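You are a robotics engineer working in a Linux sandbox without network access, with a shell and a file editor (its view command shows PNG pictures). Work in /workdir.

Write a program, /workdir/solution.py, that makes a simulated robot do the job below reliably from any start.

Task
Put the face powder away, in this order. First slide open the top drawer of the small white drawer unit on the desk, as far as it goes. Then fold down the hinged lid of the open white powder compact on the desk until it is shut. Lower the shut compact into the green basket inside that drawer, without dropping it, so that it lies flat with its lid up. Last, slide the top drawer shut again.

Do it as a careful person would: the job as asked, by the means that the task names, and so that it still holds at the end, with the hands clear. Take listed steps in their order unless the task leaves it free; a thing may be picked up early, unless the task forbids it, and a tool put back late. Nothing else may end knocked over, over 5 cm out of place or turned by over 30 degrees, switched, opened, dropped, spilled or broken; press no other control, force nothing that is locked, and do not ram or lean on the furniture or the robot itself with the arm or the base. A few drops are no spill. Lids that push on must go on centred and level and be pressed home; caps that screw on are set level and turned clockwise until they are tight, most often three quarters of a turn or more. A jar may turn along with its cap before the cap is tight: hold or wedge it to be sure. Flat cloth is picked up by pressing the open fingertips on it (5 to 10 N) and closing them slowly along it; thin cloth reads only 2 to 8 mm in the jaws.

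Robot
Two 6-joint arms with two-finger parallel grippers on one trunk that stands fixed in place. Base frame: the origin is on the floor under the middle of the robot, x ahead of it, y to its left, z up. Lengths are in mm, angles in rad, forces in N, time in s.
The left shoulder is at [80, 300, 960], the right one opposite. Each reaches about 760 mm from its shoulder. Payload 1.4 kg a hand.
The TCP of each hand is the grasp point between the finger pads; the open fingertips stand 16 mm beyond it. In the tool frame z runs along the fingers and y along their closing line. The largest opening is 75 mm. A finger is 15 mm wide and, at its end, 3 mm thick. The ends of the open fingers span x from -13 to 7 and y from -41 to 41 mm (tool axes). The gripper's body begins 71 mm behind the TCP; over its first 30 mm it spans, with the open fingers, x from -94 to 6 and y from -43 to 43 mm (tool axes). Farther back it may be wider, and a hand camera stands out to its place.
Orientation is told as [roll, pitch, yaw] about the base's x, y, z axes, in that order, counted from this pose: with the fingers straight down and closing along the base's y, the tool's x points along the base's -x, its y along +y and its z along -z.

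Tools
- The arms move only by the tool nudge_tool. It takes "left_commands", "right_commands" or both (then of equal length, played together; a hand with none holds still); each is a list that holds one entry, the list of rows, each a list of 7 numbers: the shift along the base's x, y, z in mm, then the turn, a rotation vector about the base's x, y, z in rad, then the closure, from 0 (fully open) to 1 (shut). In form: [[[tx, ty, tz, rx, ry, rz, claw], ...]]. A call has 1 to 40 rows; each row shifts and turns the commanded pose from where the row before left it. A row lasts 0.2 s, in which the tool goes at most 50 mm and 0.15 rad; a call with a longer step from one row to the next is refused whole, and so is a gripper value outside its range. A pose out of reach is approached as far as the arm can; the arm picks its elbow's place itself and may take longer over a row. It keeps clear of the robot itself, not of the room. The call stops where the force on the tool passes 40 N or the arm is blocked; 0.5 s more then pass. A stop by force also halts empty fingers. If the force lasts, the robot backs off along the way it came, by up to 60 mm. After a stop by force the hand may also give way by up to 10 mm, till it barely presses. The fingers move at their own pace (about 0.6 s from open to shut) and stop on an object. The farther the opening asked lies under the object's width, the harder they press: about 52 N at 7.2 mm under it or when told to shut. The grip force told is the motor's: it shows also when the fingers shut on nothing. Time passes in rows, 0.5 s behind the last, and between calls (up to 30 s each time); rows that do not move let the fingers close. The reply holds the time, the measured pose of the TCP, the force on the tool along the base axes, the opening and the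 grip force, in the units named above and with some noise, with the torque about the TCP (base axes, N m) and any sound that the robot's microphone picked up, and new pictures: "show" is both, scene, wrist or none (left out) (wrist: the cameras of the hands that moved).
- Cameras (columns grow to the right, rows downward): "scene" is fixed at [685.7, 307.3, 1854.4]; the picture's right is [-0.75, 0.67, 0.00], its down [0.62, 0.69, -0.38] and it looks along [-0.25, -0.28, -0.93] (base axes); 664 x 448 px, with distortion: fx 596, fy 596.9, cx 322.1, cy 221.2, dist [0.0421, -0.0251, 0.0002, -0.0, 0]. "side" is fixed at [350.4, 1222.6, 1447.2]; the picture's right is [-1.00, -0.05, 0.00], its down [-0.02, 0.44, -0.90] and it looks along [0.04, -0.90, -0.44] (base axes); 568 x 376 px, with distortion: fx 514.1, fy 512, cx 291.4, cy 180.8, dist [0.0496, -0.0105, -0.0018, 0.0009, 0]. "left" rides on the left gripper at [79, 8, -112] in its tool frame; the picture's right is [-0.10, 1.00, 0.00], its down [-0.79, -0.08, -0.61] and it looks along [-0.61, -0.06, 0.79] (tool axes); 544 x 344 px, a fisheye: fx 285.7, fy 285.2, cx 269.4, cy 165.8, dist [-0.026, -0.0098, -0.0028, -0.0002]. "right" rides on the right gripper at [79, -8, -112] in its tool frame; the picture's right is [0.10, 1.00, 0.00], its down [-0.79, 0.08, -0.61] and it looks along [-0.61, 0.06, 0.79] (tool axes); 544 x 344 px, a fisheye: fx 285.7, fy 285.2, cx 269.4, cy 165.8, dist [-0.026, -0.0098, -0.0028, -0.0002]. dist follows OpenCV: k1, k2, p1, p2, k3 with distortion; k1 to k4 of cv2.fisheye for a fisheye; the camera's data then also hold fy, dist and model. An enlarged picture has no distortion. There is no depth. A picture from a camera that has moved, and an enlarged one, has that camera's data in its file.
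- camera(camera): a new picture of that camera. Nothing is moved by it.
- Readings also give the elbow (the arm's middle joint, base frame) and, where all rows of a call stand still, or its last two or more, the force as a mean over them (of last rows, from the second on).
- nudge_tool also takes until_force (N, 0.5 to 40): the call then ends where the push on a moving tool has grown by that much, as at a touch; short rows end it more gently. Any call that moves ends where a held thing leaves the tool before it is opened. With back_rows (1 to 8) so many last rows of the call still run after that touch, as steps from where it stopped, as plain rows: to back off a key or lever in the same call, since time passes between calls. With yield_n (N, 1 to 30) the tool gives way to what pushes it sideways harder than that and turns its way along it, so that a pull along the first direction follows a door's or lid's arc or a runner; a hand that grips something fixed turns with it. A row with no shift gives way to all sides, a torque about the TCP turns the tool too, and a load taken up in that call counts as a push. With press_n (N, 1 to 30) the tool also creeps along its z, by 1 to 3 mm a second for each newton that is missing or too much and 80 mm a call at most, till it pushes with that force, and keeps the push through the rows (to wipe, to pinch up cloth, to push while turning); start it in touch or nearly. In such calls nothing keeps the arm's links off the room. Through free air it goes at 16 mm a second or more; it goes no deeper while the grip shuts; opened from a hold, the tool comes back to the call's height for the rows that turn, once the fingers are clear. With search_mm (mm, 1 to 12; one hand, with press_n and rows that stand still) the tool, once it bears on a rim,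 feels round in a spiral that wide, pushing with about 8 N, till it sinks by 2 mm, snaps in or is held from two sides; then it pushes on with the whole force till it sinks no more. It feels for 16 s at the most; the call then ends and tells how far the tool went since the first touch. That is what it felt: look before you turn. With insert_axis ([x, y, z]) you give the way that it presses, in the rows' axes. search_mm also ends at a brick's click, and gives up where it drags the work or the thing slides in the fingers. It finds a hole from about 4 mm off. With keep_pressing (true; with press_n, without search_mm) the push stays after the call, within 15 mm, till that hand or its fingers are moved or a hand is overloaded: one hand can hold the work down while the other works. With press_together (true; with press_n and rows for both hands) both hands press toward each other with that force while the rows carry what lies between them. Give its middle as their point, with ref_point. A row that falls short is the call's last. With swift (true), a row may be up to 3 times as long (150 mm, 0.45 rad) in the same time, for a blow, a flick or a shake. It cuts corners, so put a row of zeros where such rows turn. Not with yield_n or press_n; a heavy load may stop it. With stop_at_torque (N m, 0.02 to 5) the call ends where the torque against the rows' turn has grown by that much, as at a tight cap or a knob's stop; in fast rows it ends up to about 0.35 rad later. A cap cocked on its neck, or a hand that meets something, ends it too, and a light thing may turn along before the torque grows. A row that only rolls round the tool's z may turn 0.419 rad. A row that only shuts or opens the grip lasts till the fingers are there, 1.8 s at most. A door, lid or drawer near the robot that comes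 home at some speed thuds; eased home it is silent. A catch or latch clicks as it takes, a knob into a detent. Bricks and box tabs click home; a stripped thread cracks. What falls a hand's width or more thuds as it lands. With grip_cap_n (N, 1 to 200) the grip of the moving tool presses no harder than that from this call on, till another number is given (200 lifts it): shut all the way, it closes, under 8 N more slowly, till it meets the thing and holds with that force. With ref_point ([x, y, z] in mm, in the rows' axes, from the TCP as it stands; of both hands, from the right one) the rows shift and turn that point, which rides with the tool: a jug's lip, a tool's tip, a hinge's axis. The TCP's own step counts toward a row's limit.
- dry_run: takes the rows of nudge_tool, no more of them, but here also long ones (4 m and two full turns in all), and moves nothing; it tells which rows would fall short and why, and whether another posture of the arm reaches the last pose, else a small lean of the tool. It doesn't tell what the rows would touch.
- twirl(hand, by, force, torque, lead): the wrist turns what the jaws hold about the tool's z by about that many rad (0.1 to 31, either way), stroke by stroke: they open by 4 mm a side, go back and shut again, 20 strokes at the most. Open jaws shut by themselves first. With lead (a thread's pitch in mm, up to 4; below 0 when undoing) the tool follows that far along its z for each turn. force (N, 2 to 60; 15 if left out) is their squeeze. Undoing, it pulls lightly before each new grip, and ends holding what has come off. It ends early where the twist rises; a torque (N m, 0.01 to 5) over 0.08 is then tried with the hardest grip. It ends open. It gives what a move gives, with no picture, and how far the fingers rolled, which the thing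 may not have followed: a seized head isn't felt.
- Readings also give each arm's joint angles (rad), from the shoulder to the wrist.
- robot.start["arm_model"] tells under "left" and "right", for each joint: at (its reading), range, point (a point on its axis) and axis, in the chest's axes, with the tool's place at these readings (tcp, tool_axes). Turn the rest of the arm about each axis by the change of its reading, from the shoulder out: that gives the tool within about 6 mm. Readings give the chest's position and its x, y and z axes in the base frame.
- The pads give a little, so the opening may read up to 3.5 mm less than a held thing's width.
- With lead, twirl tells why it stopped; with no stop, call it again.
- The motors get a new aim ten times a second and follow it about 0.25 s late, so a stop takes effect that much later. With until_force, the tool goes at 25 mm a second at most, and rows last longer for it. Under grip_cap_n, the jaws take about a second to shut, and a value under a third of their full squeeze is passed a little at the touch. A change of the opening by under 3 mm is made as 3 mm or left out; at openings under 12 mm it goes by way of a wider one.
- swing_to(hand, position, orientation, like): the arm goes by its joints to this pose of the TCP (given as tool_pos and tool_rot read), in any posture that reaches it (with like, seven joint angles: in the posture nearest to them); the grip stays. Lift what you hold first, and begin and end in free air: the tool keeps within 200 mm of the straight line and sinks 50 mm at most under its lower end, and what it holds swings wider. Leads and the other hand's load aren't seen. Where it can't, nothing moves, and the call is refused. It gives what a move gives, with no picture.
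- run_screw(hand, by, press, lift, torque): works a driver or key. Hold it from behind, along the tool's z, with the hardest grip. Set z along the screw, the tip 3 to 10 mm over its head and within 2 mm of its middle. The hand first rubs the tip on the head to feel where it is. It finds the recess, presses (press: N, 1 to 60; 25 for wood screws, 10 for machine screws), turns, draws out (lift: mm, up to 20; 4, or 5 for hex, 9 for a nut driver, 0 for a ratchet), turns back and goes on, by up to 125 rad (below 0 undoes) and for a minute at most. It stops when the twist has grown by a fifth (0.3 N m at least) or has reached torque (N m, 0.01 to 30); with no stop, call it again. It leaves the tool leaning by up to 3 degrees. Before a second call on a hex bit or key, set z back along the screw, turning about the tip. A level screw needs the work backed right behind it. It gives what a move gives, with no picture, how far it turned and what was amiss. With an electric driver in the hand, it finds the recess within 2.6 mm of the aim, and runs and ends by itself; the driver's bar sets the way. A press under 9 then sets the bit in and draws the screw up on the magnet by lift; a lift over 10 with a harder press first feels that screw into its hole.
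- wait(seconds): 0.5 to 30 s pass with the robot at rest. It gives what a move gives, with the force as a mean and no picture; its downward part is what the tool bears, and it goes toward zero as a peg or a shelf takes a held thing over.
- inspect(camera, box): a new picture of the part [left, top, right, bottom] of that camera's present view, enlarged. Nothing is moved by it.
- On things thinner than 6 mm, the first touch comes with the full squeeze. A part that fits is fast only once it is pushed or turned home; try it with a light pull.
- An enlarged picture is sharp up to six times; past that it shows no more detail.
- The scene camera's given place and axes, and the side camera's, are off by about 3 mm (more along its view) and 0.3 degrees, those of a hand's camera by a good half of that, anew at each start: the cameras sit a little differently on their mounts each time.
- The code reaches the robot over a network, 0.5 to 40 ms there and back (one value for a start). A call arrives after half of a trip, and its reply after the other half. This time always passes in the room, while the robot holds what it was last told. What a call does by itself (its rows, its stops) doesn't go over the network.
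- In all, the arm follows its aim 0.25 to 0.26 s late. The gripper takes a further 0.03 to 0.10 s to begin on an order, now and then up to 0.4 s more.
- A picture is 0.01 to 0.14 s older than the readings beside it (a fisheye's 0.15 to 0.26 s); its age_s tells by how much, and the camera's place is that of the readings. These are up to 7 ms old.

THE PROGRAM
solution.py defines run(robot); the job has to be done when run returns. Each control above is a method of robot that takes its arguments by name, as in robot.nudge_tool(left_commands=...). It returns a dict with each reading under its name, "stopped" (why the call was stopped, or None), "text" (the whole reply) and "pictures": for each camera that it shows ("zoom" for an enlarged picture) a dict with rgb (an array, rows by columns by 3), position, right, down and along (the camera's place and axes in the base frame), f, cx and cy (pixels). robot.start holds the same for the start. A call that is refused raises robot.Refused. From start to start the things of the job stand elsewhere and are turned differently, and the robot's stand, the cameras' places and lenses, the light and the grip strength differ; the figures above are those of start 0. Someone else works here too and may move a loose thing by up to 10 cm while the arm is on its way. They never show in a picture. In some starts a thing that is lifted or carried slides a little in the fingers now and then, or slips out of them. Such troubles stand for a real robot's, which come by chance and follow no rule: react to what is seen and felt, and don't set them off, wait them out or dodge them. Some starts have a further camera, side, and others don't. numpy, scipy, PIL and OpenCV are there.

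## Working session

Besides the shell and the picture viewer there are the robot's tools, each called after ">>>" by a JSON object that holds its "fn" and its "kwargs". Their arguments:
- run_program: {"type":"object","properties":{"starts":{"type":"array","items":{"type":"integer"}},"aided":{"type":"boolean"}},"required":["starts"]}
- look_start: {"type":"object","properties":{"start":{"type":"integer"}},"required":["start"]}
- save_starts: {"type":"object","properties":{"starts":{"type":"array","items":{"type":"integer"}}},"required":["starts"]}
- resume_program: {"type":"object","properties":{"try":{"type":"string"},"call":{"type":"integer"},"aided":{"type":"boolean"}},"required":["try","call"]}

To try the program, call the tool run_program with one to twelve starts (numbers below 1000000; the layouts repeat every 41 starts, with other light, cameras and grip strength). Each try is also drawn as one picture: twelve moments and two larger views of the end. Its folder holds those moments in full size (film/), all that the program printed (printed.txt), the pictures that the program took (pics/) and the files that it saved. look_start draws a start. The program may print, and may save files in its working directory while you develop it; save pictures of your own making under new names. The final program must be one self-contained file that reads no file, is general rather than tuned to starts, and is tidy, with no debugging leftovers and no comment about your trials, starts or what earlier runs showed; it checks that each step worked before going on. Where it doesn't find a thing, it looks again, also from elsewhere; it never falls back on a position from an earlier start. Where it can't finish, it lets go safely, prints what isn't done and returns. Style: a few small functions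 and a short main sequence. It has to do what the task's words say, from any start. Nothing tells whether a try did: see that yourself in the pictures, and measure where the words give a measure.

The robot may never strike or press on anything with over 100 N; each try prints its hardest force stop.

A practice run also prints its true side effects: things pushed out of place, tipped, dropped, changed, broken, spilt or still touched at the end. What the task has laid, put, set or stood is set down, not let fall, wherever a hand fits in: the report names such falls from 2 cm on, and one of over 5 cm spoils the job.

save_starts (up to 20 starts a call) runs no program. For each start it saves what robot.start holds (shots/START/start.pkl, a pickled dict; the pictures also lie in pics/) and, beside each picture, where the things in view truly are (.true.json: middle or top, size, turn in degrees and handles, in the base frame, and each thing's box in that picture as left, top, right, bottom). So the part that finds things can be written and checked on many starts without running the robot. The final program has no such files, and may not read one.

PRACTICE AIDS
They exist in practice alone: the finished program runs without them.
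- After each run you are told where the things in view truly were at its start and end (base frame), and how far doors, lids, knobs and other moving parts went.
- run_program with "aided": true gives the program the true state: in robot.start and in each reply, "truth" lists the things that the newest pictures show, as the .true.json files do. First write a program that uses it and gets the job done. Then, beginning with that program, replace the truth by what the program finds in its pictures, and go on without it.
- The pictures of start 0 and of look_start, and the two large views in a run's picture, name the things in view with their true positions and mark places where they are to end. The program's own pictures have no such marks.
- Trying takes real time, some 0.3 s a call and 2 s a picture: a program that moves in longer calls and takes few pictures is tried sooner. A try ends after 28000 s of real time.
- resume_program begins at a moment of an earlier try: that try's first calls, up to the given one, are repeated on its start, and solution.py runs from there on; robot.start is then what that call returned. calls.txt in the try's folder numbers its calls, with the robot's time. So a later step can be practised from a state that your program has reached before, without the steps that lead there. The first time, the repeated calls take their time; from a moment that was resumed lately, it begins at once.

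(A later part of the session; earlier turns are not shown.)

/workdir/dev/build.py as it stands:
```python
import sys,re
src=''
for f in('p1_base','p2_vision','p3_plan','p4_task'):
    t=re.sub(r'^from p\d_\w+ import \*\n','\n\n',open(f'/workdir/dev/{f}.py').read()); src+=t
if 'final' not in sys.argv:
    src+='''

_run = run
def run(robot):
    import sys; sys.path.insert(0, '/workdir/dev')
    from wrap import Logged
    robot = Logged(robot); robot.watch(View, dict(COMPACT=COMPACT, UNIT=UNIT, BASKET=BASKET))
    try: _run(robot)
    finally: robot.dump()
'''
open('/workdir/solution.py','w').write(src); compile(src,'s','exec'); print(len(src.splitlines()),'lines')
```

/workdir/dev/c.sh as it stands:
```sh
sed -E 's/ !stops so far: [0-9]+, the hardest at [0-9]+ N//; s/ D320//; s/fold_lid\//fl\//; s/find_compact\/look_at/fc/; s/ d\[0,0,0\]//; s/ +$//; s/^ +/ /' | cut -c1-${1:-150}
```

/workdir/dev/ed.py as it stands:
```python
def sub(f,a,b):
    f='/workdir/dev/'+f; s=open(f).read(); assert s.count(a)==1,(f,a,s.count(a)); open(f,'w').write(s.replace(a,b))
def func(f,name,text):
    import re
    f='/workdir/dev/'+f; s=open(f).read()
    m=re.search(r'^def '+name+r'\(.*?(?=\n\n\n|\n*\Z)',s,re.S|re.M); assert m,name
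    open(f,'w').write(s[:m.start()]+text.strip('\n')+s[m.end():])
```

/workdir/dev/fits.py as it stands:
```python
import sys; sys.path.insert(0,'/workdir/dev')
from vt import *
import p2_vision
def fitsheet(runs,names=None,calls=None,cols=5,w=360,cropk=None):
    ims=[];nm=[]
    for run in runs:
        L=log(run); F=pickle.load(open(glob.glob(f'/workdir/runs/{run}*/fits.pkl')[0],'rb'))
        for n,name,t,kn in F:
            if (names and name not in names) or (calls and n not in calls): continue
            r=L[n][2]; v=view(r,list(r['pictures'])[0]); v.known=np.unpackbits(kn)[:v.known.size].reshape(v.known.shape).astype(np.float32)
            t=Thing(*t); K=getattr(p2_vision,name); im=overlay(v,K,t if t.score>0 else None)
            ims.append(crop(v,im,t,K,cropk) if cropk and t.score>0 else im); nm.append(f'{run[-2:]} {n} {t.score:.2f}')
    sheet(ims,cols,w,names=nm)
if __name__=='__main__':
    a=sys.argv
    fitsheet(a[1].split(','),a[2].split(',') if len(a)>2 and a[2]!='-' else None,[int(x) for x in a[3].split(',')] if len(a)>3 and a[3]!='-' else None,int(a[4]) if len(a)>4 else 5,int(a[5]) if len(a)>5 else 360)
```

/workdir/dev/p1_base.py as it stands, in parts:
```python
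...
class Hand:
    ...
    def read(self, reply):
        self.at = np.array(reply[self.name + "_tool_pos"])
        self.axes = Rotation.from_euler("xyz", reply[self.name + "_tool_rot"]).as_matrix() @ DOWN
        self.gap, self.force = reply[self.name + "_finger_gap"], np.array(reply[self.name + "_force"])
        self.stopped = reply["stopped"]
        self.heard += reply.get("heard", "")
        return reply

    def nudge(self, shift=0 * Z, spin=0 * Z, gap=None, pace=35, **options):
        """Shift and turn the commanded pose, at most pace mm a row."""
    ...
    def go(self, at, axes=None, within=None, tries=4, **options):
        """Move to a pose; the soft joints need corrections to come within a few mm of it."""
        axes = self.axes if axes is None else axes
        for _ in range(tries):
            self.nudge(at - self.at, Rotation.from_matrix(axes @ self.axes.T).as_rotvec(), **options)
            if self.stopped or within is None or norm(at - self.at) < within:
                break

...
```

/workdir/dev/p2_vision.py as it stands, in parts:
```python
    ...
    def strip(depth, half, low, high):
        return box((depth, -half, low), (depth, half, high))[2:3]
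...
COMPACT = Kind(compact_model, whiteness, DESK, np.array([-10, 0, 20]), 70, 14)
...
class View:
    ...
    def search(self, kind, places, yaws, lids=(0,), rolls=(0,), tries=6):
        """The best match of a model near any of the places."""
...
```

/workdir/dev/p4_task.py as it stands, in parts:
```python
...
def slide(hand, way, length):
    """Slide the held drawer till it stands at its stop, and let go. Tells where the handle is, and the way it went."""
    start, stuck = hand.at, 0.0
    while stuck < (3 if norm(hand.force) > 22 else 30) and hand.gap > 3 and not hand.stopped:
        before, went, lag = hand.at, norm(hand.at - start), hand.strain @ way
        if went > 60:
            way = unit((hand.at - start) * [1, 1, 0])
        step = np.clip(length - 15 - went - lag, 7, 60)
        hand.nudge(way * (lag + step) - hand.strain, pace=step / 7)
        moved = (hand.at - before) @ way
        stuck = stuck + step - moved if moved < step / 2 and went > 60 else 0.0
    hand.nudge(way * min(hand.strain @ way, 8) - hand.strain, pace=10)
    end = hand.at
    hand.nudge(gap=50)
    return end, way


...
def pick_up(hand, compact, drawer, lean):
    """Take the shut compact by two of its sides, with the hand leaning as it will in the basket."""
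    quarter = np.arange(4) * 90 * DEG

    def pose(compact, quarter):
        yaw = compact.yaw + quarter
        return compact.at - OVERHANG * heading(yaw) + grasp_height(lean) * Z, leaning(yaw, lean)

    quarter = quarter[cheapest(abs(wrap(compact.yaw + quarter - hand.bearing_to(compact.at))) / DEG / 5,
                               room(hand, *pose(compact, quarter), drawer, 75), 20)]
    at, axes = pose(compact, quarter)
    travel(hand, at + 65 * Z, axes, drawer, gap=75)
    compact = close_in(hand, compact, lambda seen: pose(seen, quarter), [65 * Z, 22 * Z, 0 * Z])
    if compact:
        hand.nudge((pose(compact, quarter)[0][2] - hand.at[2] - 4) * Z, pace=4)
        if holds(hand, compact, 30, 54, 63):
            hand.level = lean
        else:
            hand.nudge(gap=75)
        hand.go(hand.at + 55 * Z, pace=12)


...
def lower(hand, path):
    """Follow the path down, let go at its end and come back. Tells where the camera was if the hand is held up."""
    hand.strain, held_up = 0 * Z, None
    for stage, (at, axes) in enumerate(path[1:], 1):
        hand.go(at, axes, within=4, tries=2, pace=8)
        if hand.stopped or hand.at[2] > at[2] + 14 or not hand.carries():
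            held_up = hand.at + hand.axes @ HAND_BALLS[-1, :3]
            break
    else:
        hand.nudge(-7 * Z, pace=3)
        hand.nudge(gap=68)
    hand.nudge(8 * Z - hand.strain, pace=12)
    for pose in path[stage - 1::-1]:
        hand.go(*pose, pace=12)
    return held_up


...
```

```bash
cd /workdir && sed -n '120,185p' runs/014_start11/trace.txt | sh dev/c.sh 125; echo; sed -n '185,205p' runs/014_start7/trace.txt | sh dev/c.sh 125
```

```text
104 look_at/travel t161 d[85,49,119] p[460,316,926] F[-4,0,-1] g75
105 fc t162 p[460,316,925] F[0,-1,0] g75   C[411,294,724] y-150 t0 L25 B[527,-16] y-134
 = search COMPACT [408,295,709] y-147 L28 tilt[0.2 0.6] s0.97 e487
106 press_lid/travel t168 d[-61,-26,-122] p[402,289,804] F[-2,1,3] g75
107 press_lid/close_in t169 d[-3,1,-1] p[397,288,800] F[-3,-1,0] g75
108 press_lid/close_in t170 p[397,288,800] F[-3,0,1] g75   C[411,294,724] y-150 t0 L25 B[527,-16] y-134
 = follow COMPACT [414,298,712] y-148 L25 tilt[-0.5  4.2] s0.97 e654
109 press_lid t171 d[6,4,-24] p[404,292,776] F[3,0,0] g33
110 press_lid t173 d[-6,-3,-35] p[402,291,748] F[0,0,6] g0
111 press_lid t174 d[0,0,-6] p[402,290,748] F[-4,1,9] g0
112 press_lid t175 d[0,0,-6] p[402,290,747] F[-3,0,12] g0
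113 press_lid t176 d[0,0,-6] p[402,290,745] F[-4,1,16] g0  !heard: click
114 press_lid t178 d[4,2,82] p[399,290,800] F[1,1,-2] g0
115 press_lid t179 p[399,291,800] F[1,1,-1] g75
116 press_lid t179 p[399,291,800] F[1,0,-1] g75   C[412,294,724] y-150 t0 L-0 B[527,-16] y-134
 = follow COMPACT [414,295,708] y-148 L-1 tilt[2.1 2.9] s0.97 e510
117 look_at/travel t181 d[-26,-24,92] p[374,269,891] F[0,1,-4] g75
118 fc t181 p[374,269,890] F[0,0,-2] g75   C[412,294,724] y-150 t0 L-0 B[527,-16] y-134
 = search COMPACT [413,289,705] y-148 L-2 tilt[3.4 3.3] s0.97 e499
119 pick_up/travel t186 d[27,12,-103] p[406,281,797] F[3,0,0] g75
120 pick_up/close_in t187 d[-6,0,-9] p[396,280,785] F[-2,2,0] g75
121 pick_up/close_in t188 d[4,1,2] p[400,280,787] F[-2,1,0] g75
122 pick_up/close_in t188 p[400,280,787] F[-3,0,0] g75   C[412,294,724] y-150 t0 L-0 B[527,-16] y-134
 = follow COMPACT [416,299,708] y-148 L-0 tilt[1.8 3.2] s0.96 e499
123 pick_up/close_in t190 d[3,11,-40] p[407,290,749] F[-4,0,3] g75
124 pick_up/close_in t191 d[-4,0,-2] p[406,290,748] F[0,-1,3] g75
125 pick_up/close_in t191 p[406,290,748] F[0,0,2] g75   C[412,294,724] y-150 t0 L-0 B[527,-16] y-134
 = follow COMPACT [415,300,709] y-148 L-0 tilt[0.8 2.8] s0.96 e504
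126 pick_up/close_in t193 d[-4,2,-22] p[402,292,732] F[-2,-2,9] g75
127 pick_up/close_in t193 d[0,0,-5] p[402,292,731] F[-2,-2,15] g75
128 pick_up/close_in t194 d[0,0,-5] p[402,292,731] F[-7,-1,18] g75
129 pick_up/close_in t195 d[0,0,-5] p[402,292,731] F[-7,-1,22] g75
130 pick_up/close_in t196 p[402,292,731] F[-6,-1,23] g75   C[412,294,724] y-150 t0 L-0 B[527,-16] y-134
 = follow COMPACT [415,300,709] y-148 L-0 tilt[0.4 3. ] s0.97 e497
131 pick_up t197 d[0,0,-9] p[401,291,730] F[-10,-1,34] g75
132 holds/grip t198 p[401,290,732] F[1,0,1] g64 !stopped in row 1 (left hand): the force on the tool passed its limit at 41 N
133 holds/grip t199 p[402,290,732] F[2,-1,1] g59
134 pick_up/holds t200 p[402,290,732] F[1,-2,1] g59   C[412,294,724] y-150 t0 L-0 B[527,-16] y-134
 = follow COMPACT [415,300,710] y-147 L-0 tilt[0.6 3. ] s0.97 e419
135 pick_up t202 d[0,0,55] p[398,290,781] F[0,1,-3] g59
136 hover/travel t204 d[26,3,269] p[426,294,1053] F[-8,0,-6] g59
137 hover/travel t208 d[40,-261,-36] p[467,36,1024] F[4,-2,4] g59
138 lay_down/hover t208 p[467,36,1023] F[0,0,0] g59   C[474,19,1016] y129 t5 L0 B[527,-16] y-134
 = follow BASKET [492,-4,961] y51 L-0 tilt[  2.4 -33.9] s0.71 e101
139 look_at/travel t212 d[29,26,87] p[497,60,1099] F[1,-1,0] g59
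140 look_at/travel t212 d[48,-47,12] p[542,16,1116] F[-7,6,-8] g59
141 find_basket/look_at t213 p[542,16,1116] F[-5,4,-4] g59   C[541,-3,1118] y41 t62 L0 B[527,-16] y-134
 = search BASKET [535,-21,916] y47 L0 tilt[4.9 2.2] s0.94 e1467
142 hover/travel t218 d[-68,22,-95] p[477,34,1023] F[9,-6,4] g59
143 lay_down/hover t219 p[476,35,1021] F[3,-2,2] g59   C[483,17,1013] y134 t6 L0 B[527,-16] y-134
 = follow BASKET [545,-26,912] y47 L-0 tilt[2.1 0.4] s1.00 e169
144 lay_down/lower t221 d[44,-36,-26] p[519,0,1002] F[-9,4,-3] g59
145 lay_down/lower t222 d[1,-1,-7] p[520,-3,993] F[-10,5,-4] g59
146 lay_down/lower t223 d[0,1,-24] p[520,-2,972] F[3,-2,2] g59
147 lay_down/lower t224 d[0,0,-25] p[520,-2,945] F[1,-1,2] g59
148 lay_down/lower t226 d[0,0,-16] p[522,-4,942] F[8,-6,7] g59
149 lay_down/lower t227 d[-2,3,-13] p[522,-4,941] F[-6,4,3] g59
150 lay_down/lower t228 d[0,0,-7] p[524,-5,937] F[2,-2,8] g59
151 lay_down/lower t229 p[527,-7,936] F[5,-3,9] g68
152 lay_down/lower t230 d[7,-8,41] p[521,-8,942] F[-4,2,3] g68  !left hand out of reach, approached as far as the arm can: ro
153 lay_down/lower t231 d[-1,6,5] p[526,-3,939] F[10,-6,5] g68
154 lay_down/lower t232 d[-6,1,30] p[516,7,954] F[-4,4,-3] g68
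155 lay_down/lower t233 d[5,-8,41] p[520,0,994] F[12,-7,4] g68
156 lay_down/lower t235 d[-32,30,23] p[486,25,1017] F[-8,3,-6] g68
157 look_at/travel t236 d[0,-12,55] p[489,16,1076] F[7,-4,4] g75
158 look_at/travel t240 d[46,-52,-4] p[532,-36,1086] F[1,-1,3] g75

158 take_handle/grip t246 p[505,134,959] F[2,4,0] g8
159 take_handle/grip t247 p[505,134,959] F[2,4,0] g8
160 shut_drawer/slide t249 d[42,-42,-3] p[526,112,958] F[-6,4,0] g8
161 shut_drawer/slide t251 d[43,-42,-1] p[575,64,957] F[-9,-1,0] g8
162 shut_drawer/slide t254 d[43,-42,-1] p[617,22,956] F[-15,-5,0] g8
163 shut_drawer/slide t256 d[42,-43,-1] p[662,-23,956] F[-19,-6,2] g8
164 shut_drawer/slide t258 d[43,-42,0] p[709,-69,957] F[-16,-4,0] g8
165 shut_drawer/slide t260 d[5,-5,0] p[714,-74,957] F[-14,-4,0] g8
166 shut_drawer/slide t262 d[5,-5,0] p[720,-80,957] F[-13,-3,2] g8
167 shut_drawer/slide t264 d[5,-5,0] p[726,-86,957] F[-16,-4,1] g8
168 shut_drawer/slide t266 d[5,-5,0] p[730,-90,957] F[-16,-3,1] g8
169 shut_drawer/slide t268 d[5,-5,0] p[733,-93,956] F[-22,-5,1] g8
170 shut_drawer/slide t270 d[5,-5,0] p[732,-92,957] F[0,2,-1] g8 !stopped in row 6 (right hand): the force on the tool passed
171 shut_drawer/slide t271 p[732,-92,957] F[-2,1,0] g8
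172 shut_drawer/slide t272 p[733,-92,957] F[-1,0,0] g50
173 shut_drawer t274 d[-78,77,0] p[656,-15,944] F[6,3,-4] g50
```

```bash
cd /workdir && python3 dev/fits.py 014_start5,014_start8,014_start11,014_start7 BASKET - 4 420 && grep -h -A1 'lay_down/hover' runs/014_start7/trace.txt | sh dev/c.sh 140
```

```text
126 lay_down/hover t196 p[588,116,1045] F[-6,2,-4] g59   C[598,106,1020] y133 t1 L0 B[629,58] y-147
 = follow BASKET [629,59,933] y35 L0 tilt[-5.3 -5.6] s0.69 e150
--
131 lay_down/hover t206 p[584,100,1038] F[2,0,1] g59   C[593,90,1013] y131 t0 L0 B[629,58] y-147
 = follow BASKET [626,59,933] y30 L0 tilt[-5.5 -4.9] s0.75 e211
```

View /tmp/m.png

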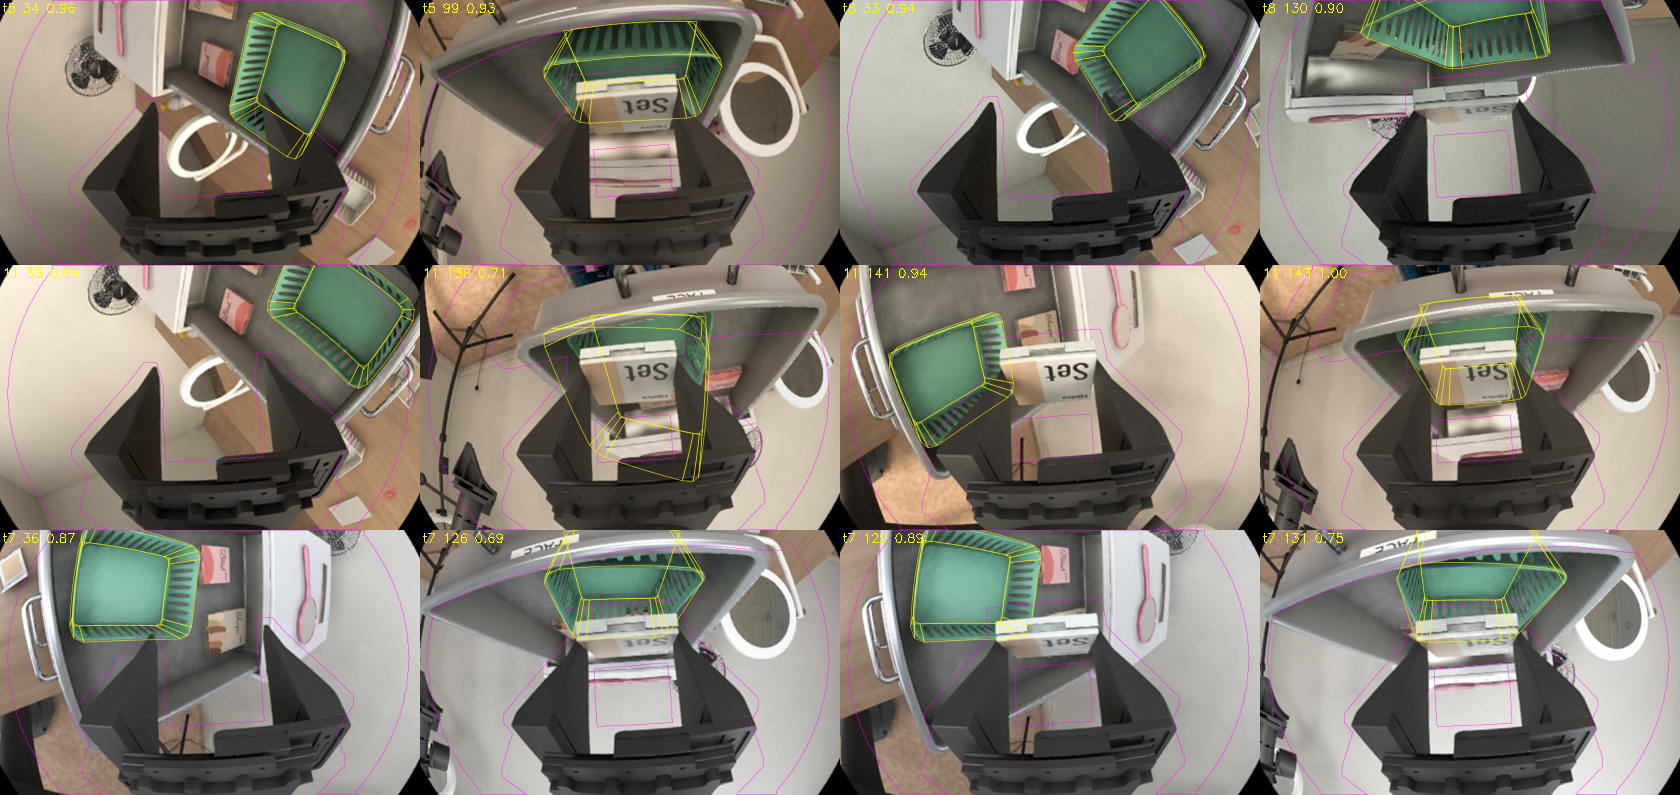

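```bash
cd /workdir/dev && python3 - <<'E'
from ed import *
sub('p1_base.py','''            if self.stopped or within is None or norm(at - self.at) < within:''','''            if self.stopped or self.force[2] > 10 or within is None or norm(at - self.at) < within:''')
sub('p4_task.py','''        hand.nudge((pose(compact, quarter)[0][2] - hand.at[2] - 4) * Z, pace=4)
''','''        hand.strain = 0 * Z
        while hand.force[2] < 8 and hand.strain[2] > -6 and hand.at[2] > compact.at[2]:
            hand.nudge(-4 * Z, pace=4)
''')
sub('p4_task.py','''    hand.nudge(8 * Z - hand.strain, pace=12)
    for pose in path[stage - 1::-1]:
        hand.go(*pose, pace=12)
''','''    for at, axes in path[stage - 1::-1]:
        hand.go(at - hand.strain, axes, pace=12)
''')
sub('p4_task.py','''while stuck < (3 if norm''','''while stuck < (2 if norm''')
sub('p4_task.py','''step = np.clip(length - 15 - went - lag, 7, 60)''','''step = np.clip(length - 15 - went - lag, 5, 60)''')
E
cd .. && python3 dev/build.py
```

```text
893 lines
```

>>> {"fn": "run_program", "kwargs": {"starts": [12,13,14,15,16,17], "aided": true}}

```text
start 12: the program ran to its end; ended at 228 s after 139 calls; force stops 0; side effects: none; picture: runs/015_start12/film.png
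truly, at the start (base frame, mm): face drawer middle [815.0, -249.0, 939.0], slid to 0.0 (shut 0.0, open 320.0); setting powder compact lid middle [468.0, 407.0, 758.0], turned to 100.0 degrees (shut 0.0, open 125.0); setting powder compact middle [431.0, 411.0, 724.0], turned -95.0 degrees; green basket middle [780.0, -158.0, 948.0], turned 112.0 degrees; champagne-cased red lipstick middle [571.0, -140.0, 772.0], turned -144.0 degrees; champagne-cased red lipstick cap middle [594.0, -169.0, 771.0], turned -144.0 degrees; rose lip tint middle [523.0, 97.0, 751.0], turned -140.0 degrees; lilac-cased currant lipstick middle [570.0, -142.0, 752.0], turned -136.0 degrees; lilac-cased currant lipstick cap middle [596.0, -168.0, 752.0], turned -136.0 degrees; clear lip gloss middle [579.0, 131.0, 752.0], turned -138.0 degrees; pale pink lip gloss middle [546.0, 94.0, 759.0], turned -141.0 degrees; white basket middle [629.0, 361.0, 748.0], turned -132.0 degrees; mini lip gloss middle [518.0, 87.0, 738.0], turned -136.0 degrees; clear-capped coral lipstick sleeve middle [567.0, -114.0, 759.0], turned to 810.0 degrees (shut 0.0, open 810.0); clear-capped coral lipstick middle [580.0, -125.0, 761.0], turned 49.0 degrees; yellow lip oil middle [564.0, 98.0, 755.0], turned -145.0 degrees
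truly, at the end (base frame, mm): face drawer middle [815.0, -249.0, 939.0], slid to -0.0 (shut 0.0, open 320.0); setting powder compact lid middle [730.0, -220.0, 932.0], turned to -0.0 degrees (shut 0.0, open 125.0); setting powder compact middle [730.0, -220.0, 926.0], turned -154.0 degrees; green basket middle [749.0, -225.0, 948.0], turned 112.0 degrees; mulberry lip cream middle [651.0, 11.0, 783.0], turned -138.0 degrees; gold-cased chestnut lipstick middle [614.0, -21.0, 757.0], turned -138.0 degrees; mauve-cased crimson lipstick middle [579.0, -72.0, 758.0], turned -137.0 degrees; lip balm tube cap middle [550.0, 39.0, 763.0], turned -142.0 degrees; black-cased berry liquid lipstick middle [612.0, -73.0, 756.0], turned -139.0 degrees; coral lip gloss middle [647.0, -33.0, 757.0], turned -141.0 degrees; gold-capped cinnamon lipstick middle [639.0, 5.0, 757.0], turned -141.0 degrees; lip drawer middle [589.0, -23.0, 747.0], slid to 320.0 (shut 0.0, open 320.0); rust lip liner cap middle [529.0, -12.0, 754.0], turned -111.0 degrees; gold-cased chestnut lipstick cap middle [641.0, -52.0, 757.0], turned -138.0 degrees; clear-capped dusky pink lipstick cap middle [523.0, 6.0, 758.0], turned -117.0 degrees; pale pink lip gloss cap middle [562.0, 74.0, 759.0], turned -141.0 degrees
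truly, parts that move: face drawer slides from 0 (shut) to 320 (open) mm: 0 at the start, 0 to 320 on the way, -0 at the end; setting powder compact lid turns from 0 (shut) to 125 (open) degrees: 100 at the start, -0 to 100 on the way, -0 at the end; clear-capped coral lipstick sleeve turns from 0 (shut) to 810 (open) degrees: 810 at the start, 810 to 810 on the way, 810 at the end; clear-capped coral lipstick bullet slides from -1 (shut) to 34 (open) mm: 33 at the start, 33 to 33 on the way, 33 at the end; clear-capped dusky pink lipstick bullet slides from -1 (shut) to 23 (open) mm: 11 at the start, 11 to 11 on the way, 11 at the end; clear-capped dusky pink lipstick sleeve turns from 0 (shut) to 540 (open) degrees: 270 at the start, 270 to 270 on the way, 270 at the end; lip drawer slides from 0 (shut) to 320 (open) mm: 320 at the start, 320 to 320 on the way, 320 at the end; green eyeshadow palette lid turns from 0 (shut) to 125 (open) degrees: -0 at the start, -0 to -0 on the way, -0 at the end

start 13: the program ran to its end; ended at 247 s after 149 calls; force stops 0; side effects: none; picture: runs/015_start13/film.png
truly, at the start (base frame, mm): face drawer middle [815.0, -320.0, 939.0], slid to 0.0 (shut 0.0, open 320.0); setting powder compact lid middle [344.0, 233.0, 758.0], turned to 100.0 degrees (shut 0.0, open 125.0); setting powder compact middle [316.0, 258.0, 724.0], turned -132.0 degrees; green basket middle [730.0, -288.0, 948.0], turned -54.0 degrees; champagne-cased red lipstick middle [571.0, -210.0, 772.0], turned -144.0 degrees; lilac-cased currant lipstick middle [570.0, -212.0, 752.0], turned -136.0 degrees; champagne-cased red lipstick cap middle [594.0, -240.0, 771.0], turned -144.0 degrees; clear-capped coral lipstick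 cap middle [552.0, -172.0, 756.0], turned 49.0 degrees; clear-capped coral lipstick bullet middle [552.0, -172.0, 757.0], slid to 33.0 (shut -1.0, open 34.0); navy-cased mocha lipstick cap middle [480.0, -128.0, 740.0], turned -152.0 degrees; clear-capped coral lipstick sleeve middle [567.0, -184.0, 759.0], turned to 810.0 degrees (shut 0.0, open 810.0); clear-capped coral lipstick middle [580.0, -195.0, 761.0], turned 49.0 degrees; lilac-cased currant lipstick cap middle [596.0, -239.0, 752.0], turned -136.0 degrees; pink-cased rose lipstick cap middle [434.0, -85.0, 760.0], turned -141.0 degrees; copper lip gloss middle [570.0, -189.0, 738.0], turned -138.0 degrees; navy-cased mocha lipstick middle [465.0, -98.0, 740.0], turned -152.0 degrees
truly, at the end (base frame, mm): face drawer middle [815.0, -320.0, 939.0], slid to -0.0 (shut 0.0, open 320.0); setting powder compact lid middle [721.0, -295.0, 932.0], turned to -0.0 degrees (shut 0.0, open 125.0); setting powder compact middle [721.0, -295.0, 926.0], turned -145.0 degrees; green basket middle [732.0, -291.0, 948.0], turned -57.0 degrees; mulberry lip cream middle [651.0, -60.0, 783.0], turned -138.0 degrees; gold-cased chestnut lipstick middle [614.0, -91.0, 757.0], turned -138.0 degrees; mauve-cased crimson lipstick middle [579.0, -143.0, 758.0], turned -137.0 degrees; black-cased berry liquid lipstick middle [612.0, -144.0, 756.0], turned -139.0 degrees; coral lip gloss middle [647.0, -103.0, 757.0], turned -141.0 degrees; gold-capped cinnamon lipstick middle [639.0, -65.0, 757.0], turned -141.0 degrees; mulberry lip cream cap middle [664.0, -75.0, 778.0], turned -138.0 degrees; gold-cased chestnut lipstick cap middle [641.0, -122.0, 757.0], turned -138.0 degrees; lip balm tube cap middle [550.0, -32.0,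 763.0], turned -142.0 degrees; lip drawer middle [589.0, -94.0, 747.0], slid to 320.0 (shut 0.0, open 320.0); rust lip liner cap middle [529.0, -83.0, 754.0], turned -111.0 degrees; pale pink lip gloss cap middle [562.0, 3.0, 759.0], turned -141.0 degrees
truly, parts that move: face drawer slides from 0 (shut) to 320 (open) mm: 0 at the start, 0 to 320 on the way, -0 at the end; setting powder compact lid turns from 0 (shut) to 125 (open) degrees: 100 at the start, -0 to 100 on the way, -0 at the end; clear-capped coral lipstick bullet slides from -1 (shut) to 34 (open) mm: 33 at the start, 33 to 33 on the way, 33 at the end; clear-capped coral lipstick sleeve turns from 0 (shut) to 810 (open) degrees: 810 at the start, 810 to 810 on the way, 810 at the end; clear-capped dusky pink lipstick sleeve turns from 0 (shut) to 540 (open) degrees: 270 at the start, 270 to 270 on the way, 270 at the end; clear-capped dusky pink lipstick bullet slides from -1 (shut) to 23 (open) mm: 11 at the start, 11 to 11 on the way, 11 at the end; lip drawer slides from 0 (shut) to 320 (open) mm: 320 at the start, 320 to 320 on the way, 320 at the end; mirror head turns from -10 (shut) to 60 (open) degrees: 10 at the start, 10 to 10 on the way, 10 at the end

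start 14: the program ran to its end; ended at 235 s after 141 calls; force stops 0; side effects: none; picture: runs/015_start14/film.png
truly, at the start (base frame, mm): face drawer middle [850.0, -285.0, 939.0], slid to 0.0 (shut 0.0, open 320.0); setting powder compact lid middle [397.0, 350.0, 758.0], turned to 100.0 degrees (shut 0.0, open 125.0); setting powder compact middle [426.0, 327.0, 724.0], turned 50.0 degrees; green basket middle [808.0, -213.0, 948.0], turned -160.0 degrees; champagne-cased red lipstick middle [607.0, -175.0, 772.0], turned -144.0 degrees; lilac-cased currant lipstick middle [605.0, -177.0, 752.0], turned -136.0 degrees; champagne-cased red lipstick cap middle [629.0, -204.0, 771.0], turned -144.0 degrees; navy-cased mocha lipstick cap middle [516.0, -92.0, 740.0], turned -152.0 degrees; clear-capped coral lipstick cap middle [588.0, -137.0, 756.0], turned 49.0 degrees; clear-capped coral lipstick bullet middle [587.0, -136.0, 757.0], slid to 33.0 (shut -1.0, open 34.0); clear-capped coral lipstick sleeve middle [602.0, -149.0, 759.0], turned to 810.0 degrees (shut 0.0, open 810.0); lilac-cased currant lipstick cap middle [631.0, -204.0, 752.0], turned -136.0 degrees; clear-capped coral lipstick middle [615.0, -160.0, 761.0], turned 49.0 degrees; pink-cased rose lipstick cap middle [469.0, -49.0, 760.0], turned -141.0 degrees; copper lip gloss middle [606.0, -154.0, 738.0], turned -138.0 degrees; navy-cased mocha lipstick middle [500.0, -63.0, 740.0], turned -152.0 degrees
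truly, at the end (base frame, mm): face drawer middle [850.0, -285.0, 939.0], slid to -0.0 (shut 0.0, open 320.0); setting powder compact lid middle [820.0, -208.0, 932.0], turned to -0.0 degrees (shut 0.0, open 125.0); setting powder compact middle [820.0, -208.0, 926.0], turned -148.0 degrees; green basket middle [810.0, -215.0, 948.0], turned -160.0 degrees; mulberry lip cream middle [686.0, -25.0, 783.0], turned -138.0 degrees; gold-cased chestnut lipstick middle [649.0, -56.0, 757.0], turned -138.0 degrees; mauve-cased crimson lipstick middle [615.0, -108.0, 758.0], turned -137.0 degrees; black-cased berry liquid lipstick middle [647.0, -109.0, 756.0], turned -139.0 degrees; coral lip gloss middle [683.0, -68.0, 757.0], turned -141.0 degrees; gold-cased chestnut lipstick cap middle [677.0, -87.0, 757.0], turned -138.0 degrees; mulberry lip cream cap middle [699.0, -39.0, 778.0], turned -138.0 degrees; gold-capped cinnamon lipstick middle [675.0, -30.0, 757.0], turned -141.0 degrees; lip drawer middle [624.0, -58.0, 747.0], slid to 320.0 (shut 0.0, open 320.0); lip balm tube cap middle [585.0, 4.0, 763.0], turned -142.0 degrees; rust lip liner cap middle [564.0, -47.0, 754.0], turned -111.0 degrees; mauve-cased crimson lipstick cap middle [644.0, -139.0, 758.0], turned -137.0 degrees
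truly, parts that move: face drawer slides from 0 (shut) to 320 (open) mm: 0 at the start, 0 to 320 on the way, -0 at the end; setting powder compact lid turns from 0 (shut) to 125 (open) degrees: 100 at the start, -0 to 100 on the way, -0 at the end; clear-capped coral lipstick bullet slides from -1 (shut) to 34 (open) mm: 33 at the start, 33 to 33 on the way, 33 at the end; clear-capped coral lipstick sleeve turns from 0 (shut) to 810 (open) degrees: 810 at the start, 810 to 810 on the way, 810 at the end; clear-capped dusky pink lipstick sleeve turns from 0 (shut) to 540 (open) degrees: 270 at the start, 270 to 270 on the way, 270 at the end; clear-capped dusky pink lipstick bullet slides from -1 (shut) to 23 (open) mm: 11 at the start, 11 to 11 on the way, 11 at the end; lip drawer slides from 0 (shut) to 320 (open) mm: 320 at the start, 320 to 320 on the way, 320 at the end; green eyeshadow palette lid turns from 0 (shut) to 125 (open) degrees: -0 at the start, -0 to -0 on the way, -0 at the end

start 15: the program ran to its end; ended at 242 s after 145 calls; force stops 0; side effects: none; picture: runs/015_start15/film.png
truly, at the start (base frame, mm): face drawer middle [815.0, -320.0, 939.0], slid to 0.0 (shut 0.0, open 320.0); setting powder compact lid middle [408.0, 204.0, 758.0], turned to 100.0 degrees (shut 0.0, open 125.0); setting powder compact middle [429.0, 173.0, 724.0], turned 33.0 degrees; green basket middle [767.0, -255.0, 948.0], turned -130.0 degrees; champagne-cased red lipstick middle [571.0, -210.0, 772.0], turned -144.0 degrees; lilac-cased currant lipstick middle [570.0, -212.0, 752.0], turned -136.0 degrees; champagne-cased red lipstick cap middle [594.0, -240.0, 771.0], turned -144.0 degrees; clear-capped coral lipstick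 cap middle [552.0, -172.0, 756.0], turned 49.0 degrees; clear-capped coral lipstick bullet middle [552.0, -172.0, 757.0], slid to 33.0 (shut -1.0, open 34.0); navy-cased mocha lipstick cap middle [480.0, -128.0, 740.0], turned -152.0 degrees; clear-capped coral lipstick sleeve middle [567.0, -184.0, 759.0], turned to 810.0 degrees (shut 0.0, open 810.0); clear-capped coral lipstick middle [580.0, -195.0, 761.0], turned 49.0 degrees; lilac-cased currant lipstick cap middle [596.0, -239.0, 752.0], turned -136.0 degrees; pink-cased rose lipstick cap middle [434.0, -85.0, 760.0], turned -141.0 degrees; copper lip gloss middle [570.0, -189.0, 738.0], turned -138.0 degrees; navy-cased mocha lipstick middle [465.0, -98.0, 740.0], turned -152.0 degrees
truly, at the end (base frame, mm): face drawer middle [815.0, -320.0, 939.0], slid to -0.0 (shut 0.0, open 320.0); setting powder compact lid middle [763.0, -243.0, 932.0], turned to -0.0 degrees (shut 0.0, open 125.0); setting powder compact middle [763.0, -243.0, 926.0], turned -34.0 degrees; green basket middle [769.0, -253.0, 948.0], turned -130.0 degrees; mulberry lip cream middle [651.0, -60.0, 783.0], turned -138.0 degrees; gold-cased chestnut lipstick middle [614.0, -91.0, 757.0], turned -138.0 degrees; mauve-cased crimson lipstick middle [579.0, -143.0, 758.0], turned -137.0 degrees; coral lip gloss middle [647.0, -103.0, 757.0], turned -141.0 degrees; black-cased berry liquid lipstick middle [612.0, -144.0, 756.0], turned -139.0 degrees; gold-capped cinnamon lipstick middle [639.0, -65.0, 757.0], turned -141.0 degrees; lip balm tube cap middle [550.0, -32.0, 763.0], turned -142.0 degrees; mulberry lip cream cap middle [664.0, -75.0, 778.0], turned -138.0 degrees; gold-cased chestnut lipstick cap middle [641.0, -122.0,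 757.0], turned -138.0 degrees; lip drawer middle [589.0, -94.0, 747.0], slid to 320.0 (shut 0.0, open 320.0); pale pink lip gloss cap middle [562.0, 3.0, 759.0], turned -141.0 degrees; rust lip liner cap middle [529.0, -83.0, 754.0], turned -111.0 degrees
truly, parts that move: face drawer slides from 0 (shut) to 320 (open) mm: 0 at the start, 0 to 320 on the way, -0 at the end; setting powder compact lid turns from 0 (shut) to 125 (open) degrees: 100 at the start, -0 to 100 on the way, -0 at the end; clear-capped coral lipstick bullet slides from -1 (shut) to 34 (open) mm: 33 at the start, 33 to 33 on the way, 33 at the end; clear-capped coral lipstick sleeve turns from 0 (shut) to 810 (open) degrees: 810 at the start, 810 to 810 on the way, 810 at the end; clear-capped dusky pink lipstick sleeve turns from 0 (shut) to 540 (open) degrees: 270 at the start, 270 to 270 on the way, 270 at the end; clear-capped dusky pink lipstick bullet slides from -1 (shut) to 23 (open) mm: 11 at the start, 11 to 11 on the way, 11 at the end; lip drawer slides from 0 (shut) to 320 (open) mm: 320 at the start, 320 to 320 on the way, 320 at the end; green eyeshadow palette lid turns from 0 (shut) to 125 (open) degrees: -0 at the start, -0 to -0 on the way, -0 at the end

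start 16: the program ran to its end; ended at 248 s after 152 calls; force stops 0; side effects: none; picture: runs/015_start16/film.png
truly, at the start (base frame, mm): face drawer middle [850.0, -285.0, 939.0], slid to 0.0 (shut 0.0, open 320.0); setting powder compact lid middle [427.0, 358.0, 758.0], turned to 100.0 degrees (shut 0.0, open 125.0); setting powder compact middle [461.0, 342.0, 724.0], turned 65.0 degrees; green basket middle [783.0, -252.0, 948.0], turned 102.0 degrees; champagne-cased red lipstick middle [607.0, -175.0, 772.0], turned -144.0 degrees; champagne-cased red lipstick cap middle [629.0, -204.0, 771.0], turned -144.0 degrees; lilac-cased currant lipstick middle [605.0, -177.0, 752.0], turned -136.0 degrees; navy-cased mocha lipstick cap middle [516.0, -92.0, 740.0], turned -152.0 degrees; clear-capped coral lipstick cap middle [588.0, -137.0, 756.0], turned 49.0 degrees; clear-capped coral lipstick bullet middle [587.0, -136.0, 757.0], slid to 33.0 (shut -1.0, open 34.0); clear-capped coral lipstick sleeve middle [602.0, -149.0, 759.0], turned to 810.0 degrees (shut 0.0, open 810.0); lilac-cased currant lipstick cap middle [631.0, -204.0, 752.0], turned -136.0 degrees; clear-capped coral lipstick middle [615.0, -160.0, 761.0], turned 49.0 degrees; pink-cased rose lipstick cap middle [469.0, -49.0, 760.0], turned -141.0 degrees; copper lip gloss middle [606.0, -154.0, 738.0], turned -138.0 degrees; navy-cased mocha lipstick middle [500.0, -63.0, 740.0], turned -152.0 degrees
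truly, at the end (base frame, mm): face drawer middle [850.0, -285.0, 939.0], slid to -0.0 (shut 0.0, open 320.0); setting powder compact lid middle [806.0, -205.0, 932.0], turned to -0.0 degrees (shut 0.0, open 125.0); setting powder compact middle [806.0, -205.0, 926.0], turned -64.0 degrees; green basket middle [814.0, -198.0, 948.0], turned 102.0 degrees; mulberry lip cream middle [686.0, -25.0, 783.0], turned -138.0 degrees; gold-cased chestnut lipstick middle [649.0, -56.0, 757.0], turned -138.0 degrees; coral lip gloss middle [683.0, -68.0, 757.0], turned -141.0 degrees; mauve-cased crimson lipstick middle [615.0, -108.0, 758.0], turned -137.0 degrees; black-cased berry liquid lipstick middle [647.0, -109.0, 756.0], turned -139.0 degrees; mulberry lip cream cap middle [699.0, -39.0, 778.0], turned -138.0 degrees; gold-capped cinnamon lipstick middle [675.0, -30.0, 757.0], turned -141.0 degrees; gold-cased chestnut lipstick cap middle [677.0, -87.0, 757.0], turned -138.0 degrees; lip balm tube cap middle [585.0, 4.0, 763.0], turned -142.0 degrees; lip drawer middle [624.0, -58.0, 747.0], slid to 320.0 (shut 0.0, open 320.0); pale pink lip gloss cap middle [597.0, 38.0, 759.0], turned -141.0 degrees; rust lip liner cap middle [564.0, -47.0, 754.0], turned -111.0 degrees
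truly, parts that move: face drawer slides from 0 (shut) to 320 (open) mm: 0 at the start, 0 to 320 on the way, -0 at the end; setting powder compact lid turns from 0 (shut) to 125 (open) degrees: 100 at the start, -0 to 100 on the way, -0 at the end; clear-capped coral lipstick bullet slides from -1 (shut) to 34 (open) mm: 33 at the start, 33 to 33 on the way, 33 at the end; clear-capped coral lipstick sleeve turns from 0 (shut) to 810 (open) degrees: 810 at the start, 810 to 810 on the way, 810 at the end; clear-capped dusky pink lipstick sleeve turns from 0 (shut) to 540 (open) degrees: 270 at the start, 270 to 270 on the way, 270 at the end; clear-capped dusky pink lipstick bullet slides from -1 (shut) to 23 (open) mm: 11 at the start, 11 to 11 on the way, 11 at the end; lip drawer slides from 0 (shut) to 320 (open) mm: 320 at the start, 320 to 320 on the way, 320 at the end; green eyeshadow palette lid turns from 0 (shut) to 125 (open) degrees: -0 at the start, -0 to -0 on the way, -0 at the end

start 17: the program ran to its end; ended at 254 s after 152 calls; force stops 0; side effects: none; picture: runs/015_start17/film.png
truly, at the start (base frame, mm): face drawer middle [815.0, -320.0, 939.0], slid to 0.0 (shut 0.0, open 320.0); setting powder compact lid middle [321.0, 235.0, 758.0], turned to 100.0 degrees (shut 0.0, open 125.0); setting powder compact middle [327.0, 198.0, 724.0], turned 9.0 degrees; green basket middle [759.0, -235.0, 948.0], turned 122.0 degrees; champagne-cased red lipstick middle [571.0, -210.0, 772.0], turned -144.0 degrees; lilac-cased currant lipstick middle [570.0, -212.0, 752.0], turned -136.0 degrees; champagne-cased red lipstick cap middle [594.0, -240.0, 771.0], turned -144.0 degrees; clear-capped coral lipstick cap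 middle [552.0, -172.0, 756.0], turned 49.0 degrees; clear-capped coral lipstick bullet middle [552.0, -172.0, 757.0], slid to 33.0 (shut -1.0, open 34.0); navy-cased mocha lipstick cap middle [480.0, -128.0, 740.0], turned -152.0 degrees; clear-capped coral lipstick sleeve middle [567.0, -184.0, 759.0], turned to 810.0 degrees (shut 0.0, open 810.0); clear-capped coral lipstick middle [580.0, -195.0, 761.0], turned 49.0 degrees; lilac-cased currant lipstick cap middle [596.0, -239.0, 752.0], turned -136.0 degrees; pink-cased rose lipstick cap middle [434.0, -85.0, 760.0], turned -141.0 degrees; navy-cased mocha lipstick middle [465.0, -98.0, 740.0], turned -152.0 degrees; red liquid lipstick middle [590.0, -181.0, 754.0], turned -137.0 degrees
truly, at the end (base frame, mm): face drawer middle [815.0, -320.0, 939.0], slid to -0.0 (shut 0.0, open 320.0); setting powder compact lid middle [723.0, -266.0, 932.0], turned to -0.0 degrees (shut 0.0, open 125.0); setting powder compact middle [723.0, -266.0, 926.0], turned -149.0 degrees; green basket middle [729.0, -273.0, 948.0], turned 121.0 degrees; mulberry lip cream middle [651.0, -60.0, 783.0], turned -138.0 degrees; gold-cased chestnut lipstick middle [614.0, -91.0, 757.0], turned -138.0 degrees; mauve-cased crimson lipstick middle [579.0, -143.0, 758.0], turned -137.0 degrees; lip balm tube cap middle [550.0, -32.0, 763.0], turned -142.0 degrees; black-cased berry liquid lipstick middle [612.0, -144.0, 756.0], turned -139.0 degrees; coral lip gloss middle [647.0, -103.0, 757.0], turned -141.0 degrees; gold-capped cinnamon lipstick middle [639.0, -65.0, 757.0], turned -141.0 degrees; lip drawer middle [589.0, -94.0, 747.0], slid to 320.0 (shut 0.0, open 320.0); rust lip liner cap middle [529.0, -83.0, 754.0], turned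 -111.0 degrees; gold-cased chestnut lipstick cap middle [641.0, -122.0, 757.0], turned -138.0 degrees; clear-capped dusky pink lipstick cap middle [523.0, -65.0, 758.0], turned -117.0 degrees; pale pink lip gloss cap middle [562.0, 3.0, 759.0], turned -141.0 degrees
truly, parts that move: face drawer slides from 0 (shut) to 320 (open) mm: 0 at the start, 0 to 320 on the way, -0 at the end; setting powder compact lid turns from 0 (shut) to 125 (open) degrees: 100 at the start, -0 to 100 on the way, -0 at the end; clear-capped coral lipstick bullet slides from -1 (shut) to 34 (open) mm: 33 at the start, 33 to 33 on the way, 33 at the end; clear-capped coral lipstick sleeve turns from 0 (shut) to 810 (open) degrees: 810 at the start, 810 to 810 on the way, 810 at the end; clear-capped dusky pink lipstick sleeve turns from 0 (shut) to 540 (open) degrees: 270 at the start, 270 to 270 on the way, 270 at the end; clear-capped dusky pink lipstick bullet slides from -1 (shut) to 23 (open) mm: 11 at the start, 11 to 11 on the way, 11 at the end; lip drawer slides from 0 (shut) to 320 (open) mm: 320 at the start, 320 to 320 on the way, 320 at the end; green eyeshadow palette lid turns from 0 (shut) to 125 (open) degrees: -0 at the start, -0 to -0 on the way, -0 at the end
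```

```bash
cd /workdir && cat > dev/sm.py <<'E'
import sys,re,glob,numpy as np
for d in sorted(sum([glob.glob(f'/workdir/runs/{a}*') for a in sys.argv[1:]],[]),key=lambda d:(d.split('_start')[0],int(d.split('_start')[1]))):
    L=open(d+'/trace.txt').read().splitlines(); print('==',d.split('/')[-1],open(d+'/printed.txt').read().strip()[:200])
    last=None; prev=''; o=[]
    for i,l in enumerate(L):
        m=re.search(r'B\[(-?\d+),(-?\d+)\] y(-?\d+)',l)
        if m:
            b=np.array([int(x) for x in m.groups()]); n=l.split()[:2]
            if last is not None and np.abs(b-last).max()>6: o.append(f'B{(b-last).tolist()} between {prev} and {" ".join(n)}')
            last=b; prev=' '.join(n)
        if 'BASKET' in l or (i and 'lies_in' in L[i-1]):
            w=l.split(); o.append(f'{w[1][0]}{w[2][0]}{w[3]}{w[4]}{w[5] if w[2][0]=="C" else ""} {w[-2]} {w[-1]}')
        if '!stopped' in l or '!left' in l or '!right' in l or 'thud' in l or '!the ' in l: o.append('!'+' '.join(l.split()[:2])+' '+re.sub(r'!stops so far[^!]*','',l[l.index('!'):])[:70])
    tags=[l.split()[1] for l in L if '=' not in l[:8]]
    print('  pinches',sum(t=='fold_lid/holds' for t in tags),'presses',sum('press_lid/travel'==t for t in tags),'picks',sum('pick_up/holds'==t for t in tags),'looks',sum('find_compact/look_at'==t for t in tags),'minscore',min([float(re.search(r' s(\d\.\d+)',l).group(1)) for l in L if 'follow COMPACT' in l] or [9]))
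    print('  '+' | '.join(o))
E
python3 dev/sm.py 015 014
```

```text
== 014_start5 
  pinches 1 presses 1 picks 1 looks 4 minscore 0.95
  sB[565,63,935]y130 s0.96 e1905 | fB[574,61,929]y129 s0.93 e1026 | !108 lay_down/lower !left hand out of reach, approached as far as the arm can: row 3 (row  | sC[575,68,936]y132L-33 s0.95 e480 | !135 shut_drawer/slide !heard: thud 
== 014_start7 
  pinches 2 presses 1 picks 1 looks 7 minscore 0.84
  B[-227, 226, 0] between 6 open_drawer/find_handle and 36 find_basket/look_at | sB[625,54,939]y31 s0.87 e1200 | !91 fold_lid !left hand out of reach, approached as far as the arm can: row 1 (row  | fB[629,59,933]y35 s0.69 e150 | sB[617,49,935]y31 s0.89 e1109 | fB[626,59,933]y30 s0.75 e211 | !140 lay_down/lower !left hand out of reach, approached as far as the arm can: row 2 (row  | B[-20, -5, 8] between 131 lay_down/hover and 147 lies_in_basket/look_at | sC[622,26,931]y131L14 s0.86 e338 | sC[615,27,934]y132L3 s0.88 e350 | !170 shut_drawer/slide !stopped in row 6 (right hand): the force on the tool passed its limit
== 014_start8 
  pinches 2 presses 1 picks 1 looks 13 minscore 0.84
  B[-226, 227, 0] between 6 open_drawer/find_handle and 33 find_basket/look_at | sB[536,-55,921]y111 s0.94 e1598 | !110 press_lid !stopped in row 2 (left hand): the force on the tool passed its limit  | fB[542,-41,914]y112 s0.90 e703 | !141 lay_down/lower !left hand out of reach, approached as far as the arm can: row 3 (row  | sC[584,-44,908]y-171L7 s0.84 e293
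== 014_start11 
  pinches 2 presses 1 picks 1 looks 7 minscore 0.45
  B[-226, 227, 0] between 6 open_drawer/find_handle and 33 find_basket/look_at | sB[519,-20,912]y46 s0.89 e882 | !132 holds/grip !stopped in row 1 (left hand): the force on the tool passed its limit  | fB[492,-4,961]y51 s0.71 e101 | sB[535,-21,916]y47 s0.94 e1467 | fB[545,-26,912]y47 s1.00 e169 | !152 lay_down/lower !left hand out of reach, approached as far as the arm can: row 3 (row  | sC[546,-10,904]y135L5 s0.93 e424
== 015_start12 
  pinches 1 presses 1 picks 1 looks 4 minscore 0.94
  B[-262, 158, 0] between 6 open_drawer/find_handle and 38 find_basket/look_at | sB[514,-3,927]y113 s0.93 e1347 | fB[517,-3,926]y113 s0.97 e1501 | sC[503,1,922]y117L2 s0.91 e397 | !134 shut_drawer/slide !heard: thud 
== 015_start13 
  pinches 1 presses 1 picks 1 looks 7 minscore 0.87
  B[-227, 226, 0] between 6 open_drawer/find_handle and 39 find_basket/look_at | sB[491,-76,934]y126 s0.89 e930 | fB[500,-66,926]y124 s0.90 e505 | sC[492,-83,919]y124L6 s0.84 e294
== 015_start14 
  pinches 1 presses 1 picks 1 looks 4 minscore 0.95
  B[-226, 226, 0] between 6 open_drawer/find_handle and 39 find_basket/look_at | sB[573,-3,931]y23 s0.89 e1314 | fB[581,16,922]y22 s0.90 e426 | !110 lay_down/lower !left hand out of reach, approached as far as the arm can: row 3 (row  | sC[595,4,922]y124L-0 s0.89 e357 | !136 shut_drawer/slide !heard: thud 
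== 015_start15 
  pinches 1 presses 1 picks 1 looks 4 minscore 0.93
  B[-227, 227, 1] between 6 open_drawer/find_handle and 41 find_basket/look_at | sB[537,-33,916]y51 s0.88 e1358 | fB[539,-22,917]y49 s0.97 e272 | sC[548,-4,918]y-35L-20 s0.85 e306
== 015_start16 
  pinches 1 presses 1 picks 1 looks 5 minscore 0.95
  B[-196, 281, 0] between 6 open_drawer/find_handle and 41 find_basket/look_at | sB[581,40,922]y101 s0.92 e1620 | fB[586,31,915]y99 s0.84 e242 | sC[586,14,918]y-154L-1 s0.93 e419 | !147 shut_drawer/slide !heard: thud 
== 015_start17 
  pinches 1 presses 1 picks 1 looks 6 minscore 0.92
  B[-256, 188, -1] between 6 open_drawer/find_handle and 37 find_basket/look_at | sB[486,-57,938]y121 s0.86 e811 | !69 fold_lid !left hand out of reach, approached as far as the arm can: row 1 (row  | fB[522,-53,947]y127 s0.81 e631 | sB[491,-45,938]y122 s0.92 e1345 | fB[527,-51,944]y126 s0.81 e638 | sC[491,-58,933]y122L0 s0.88 e355 | !146 shut_drawer/slide !heard: thud 
```

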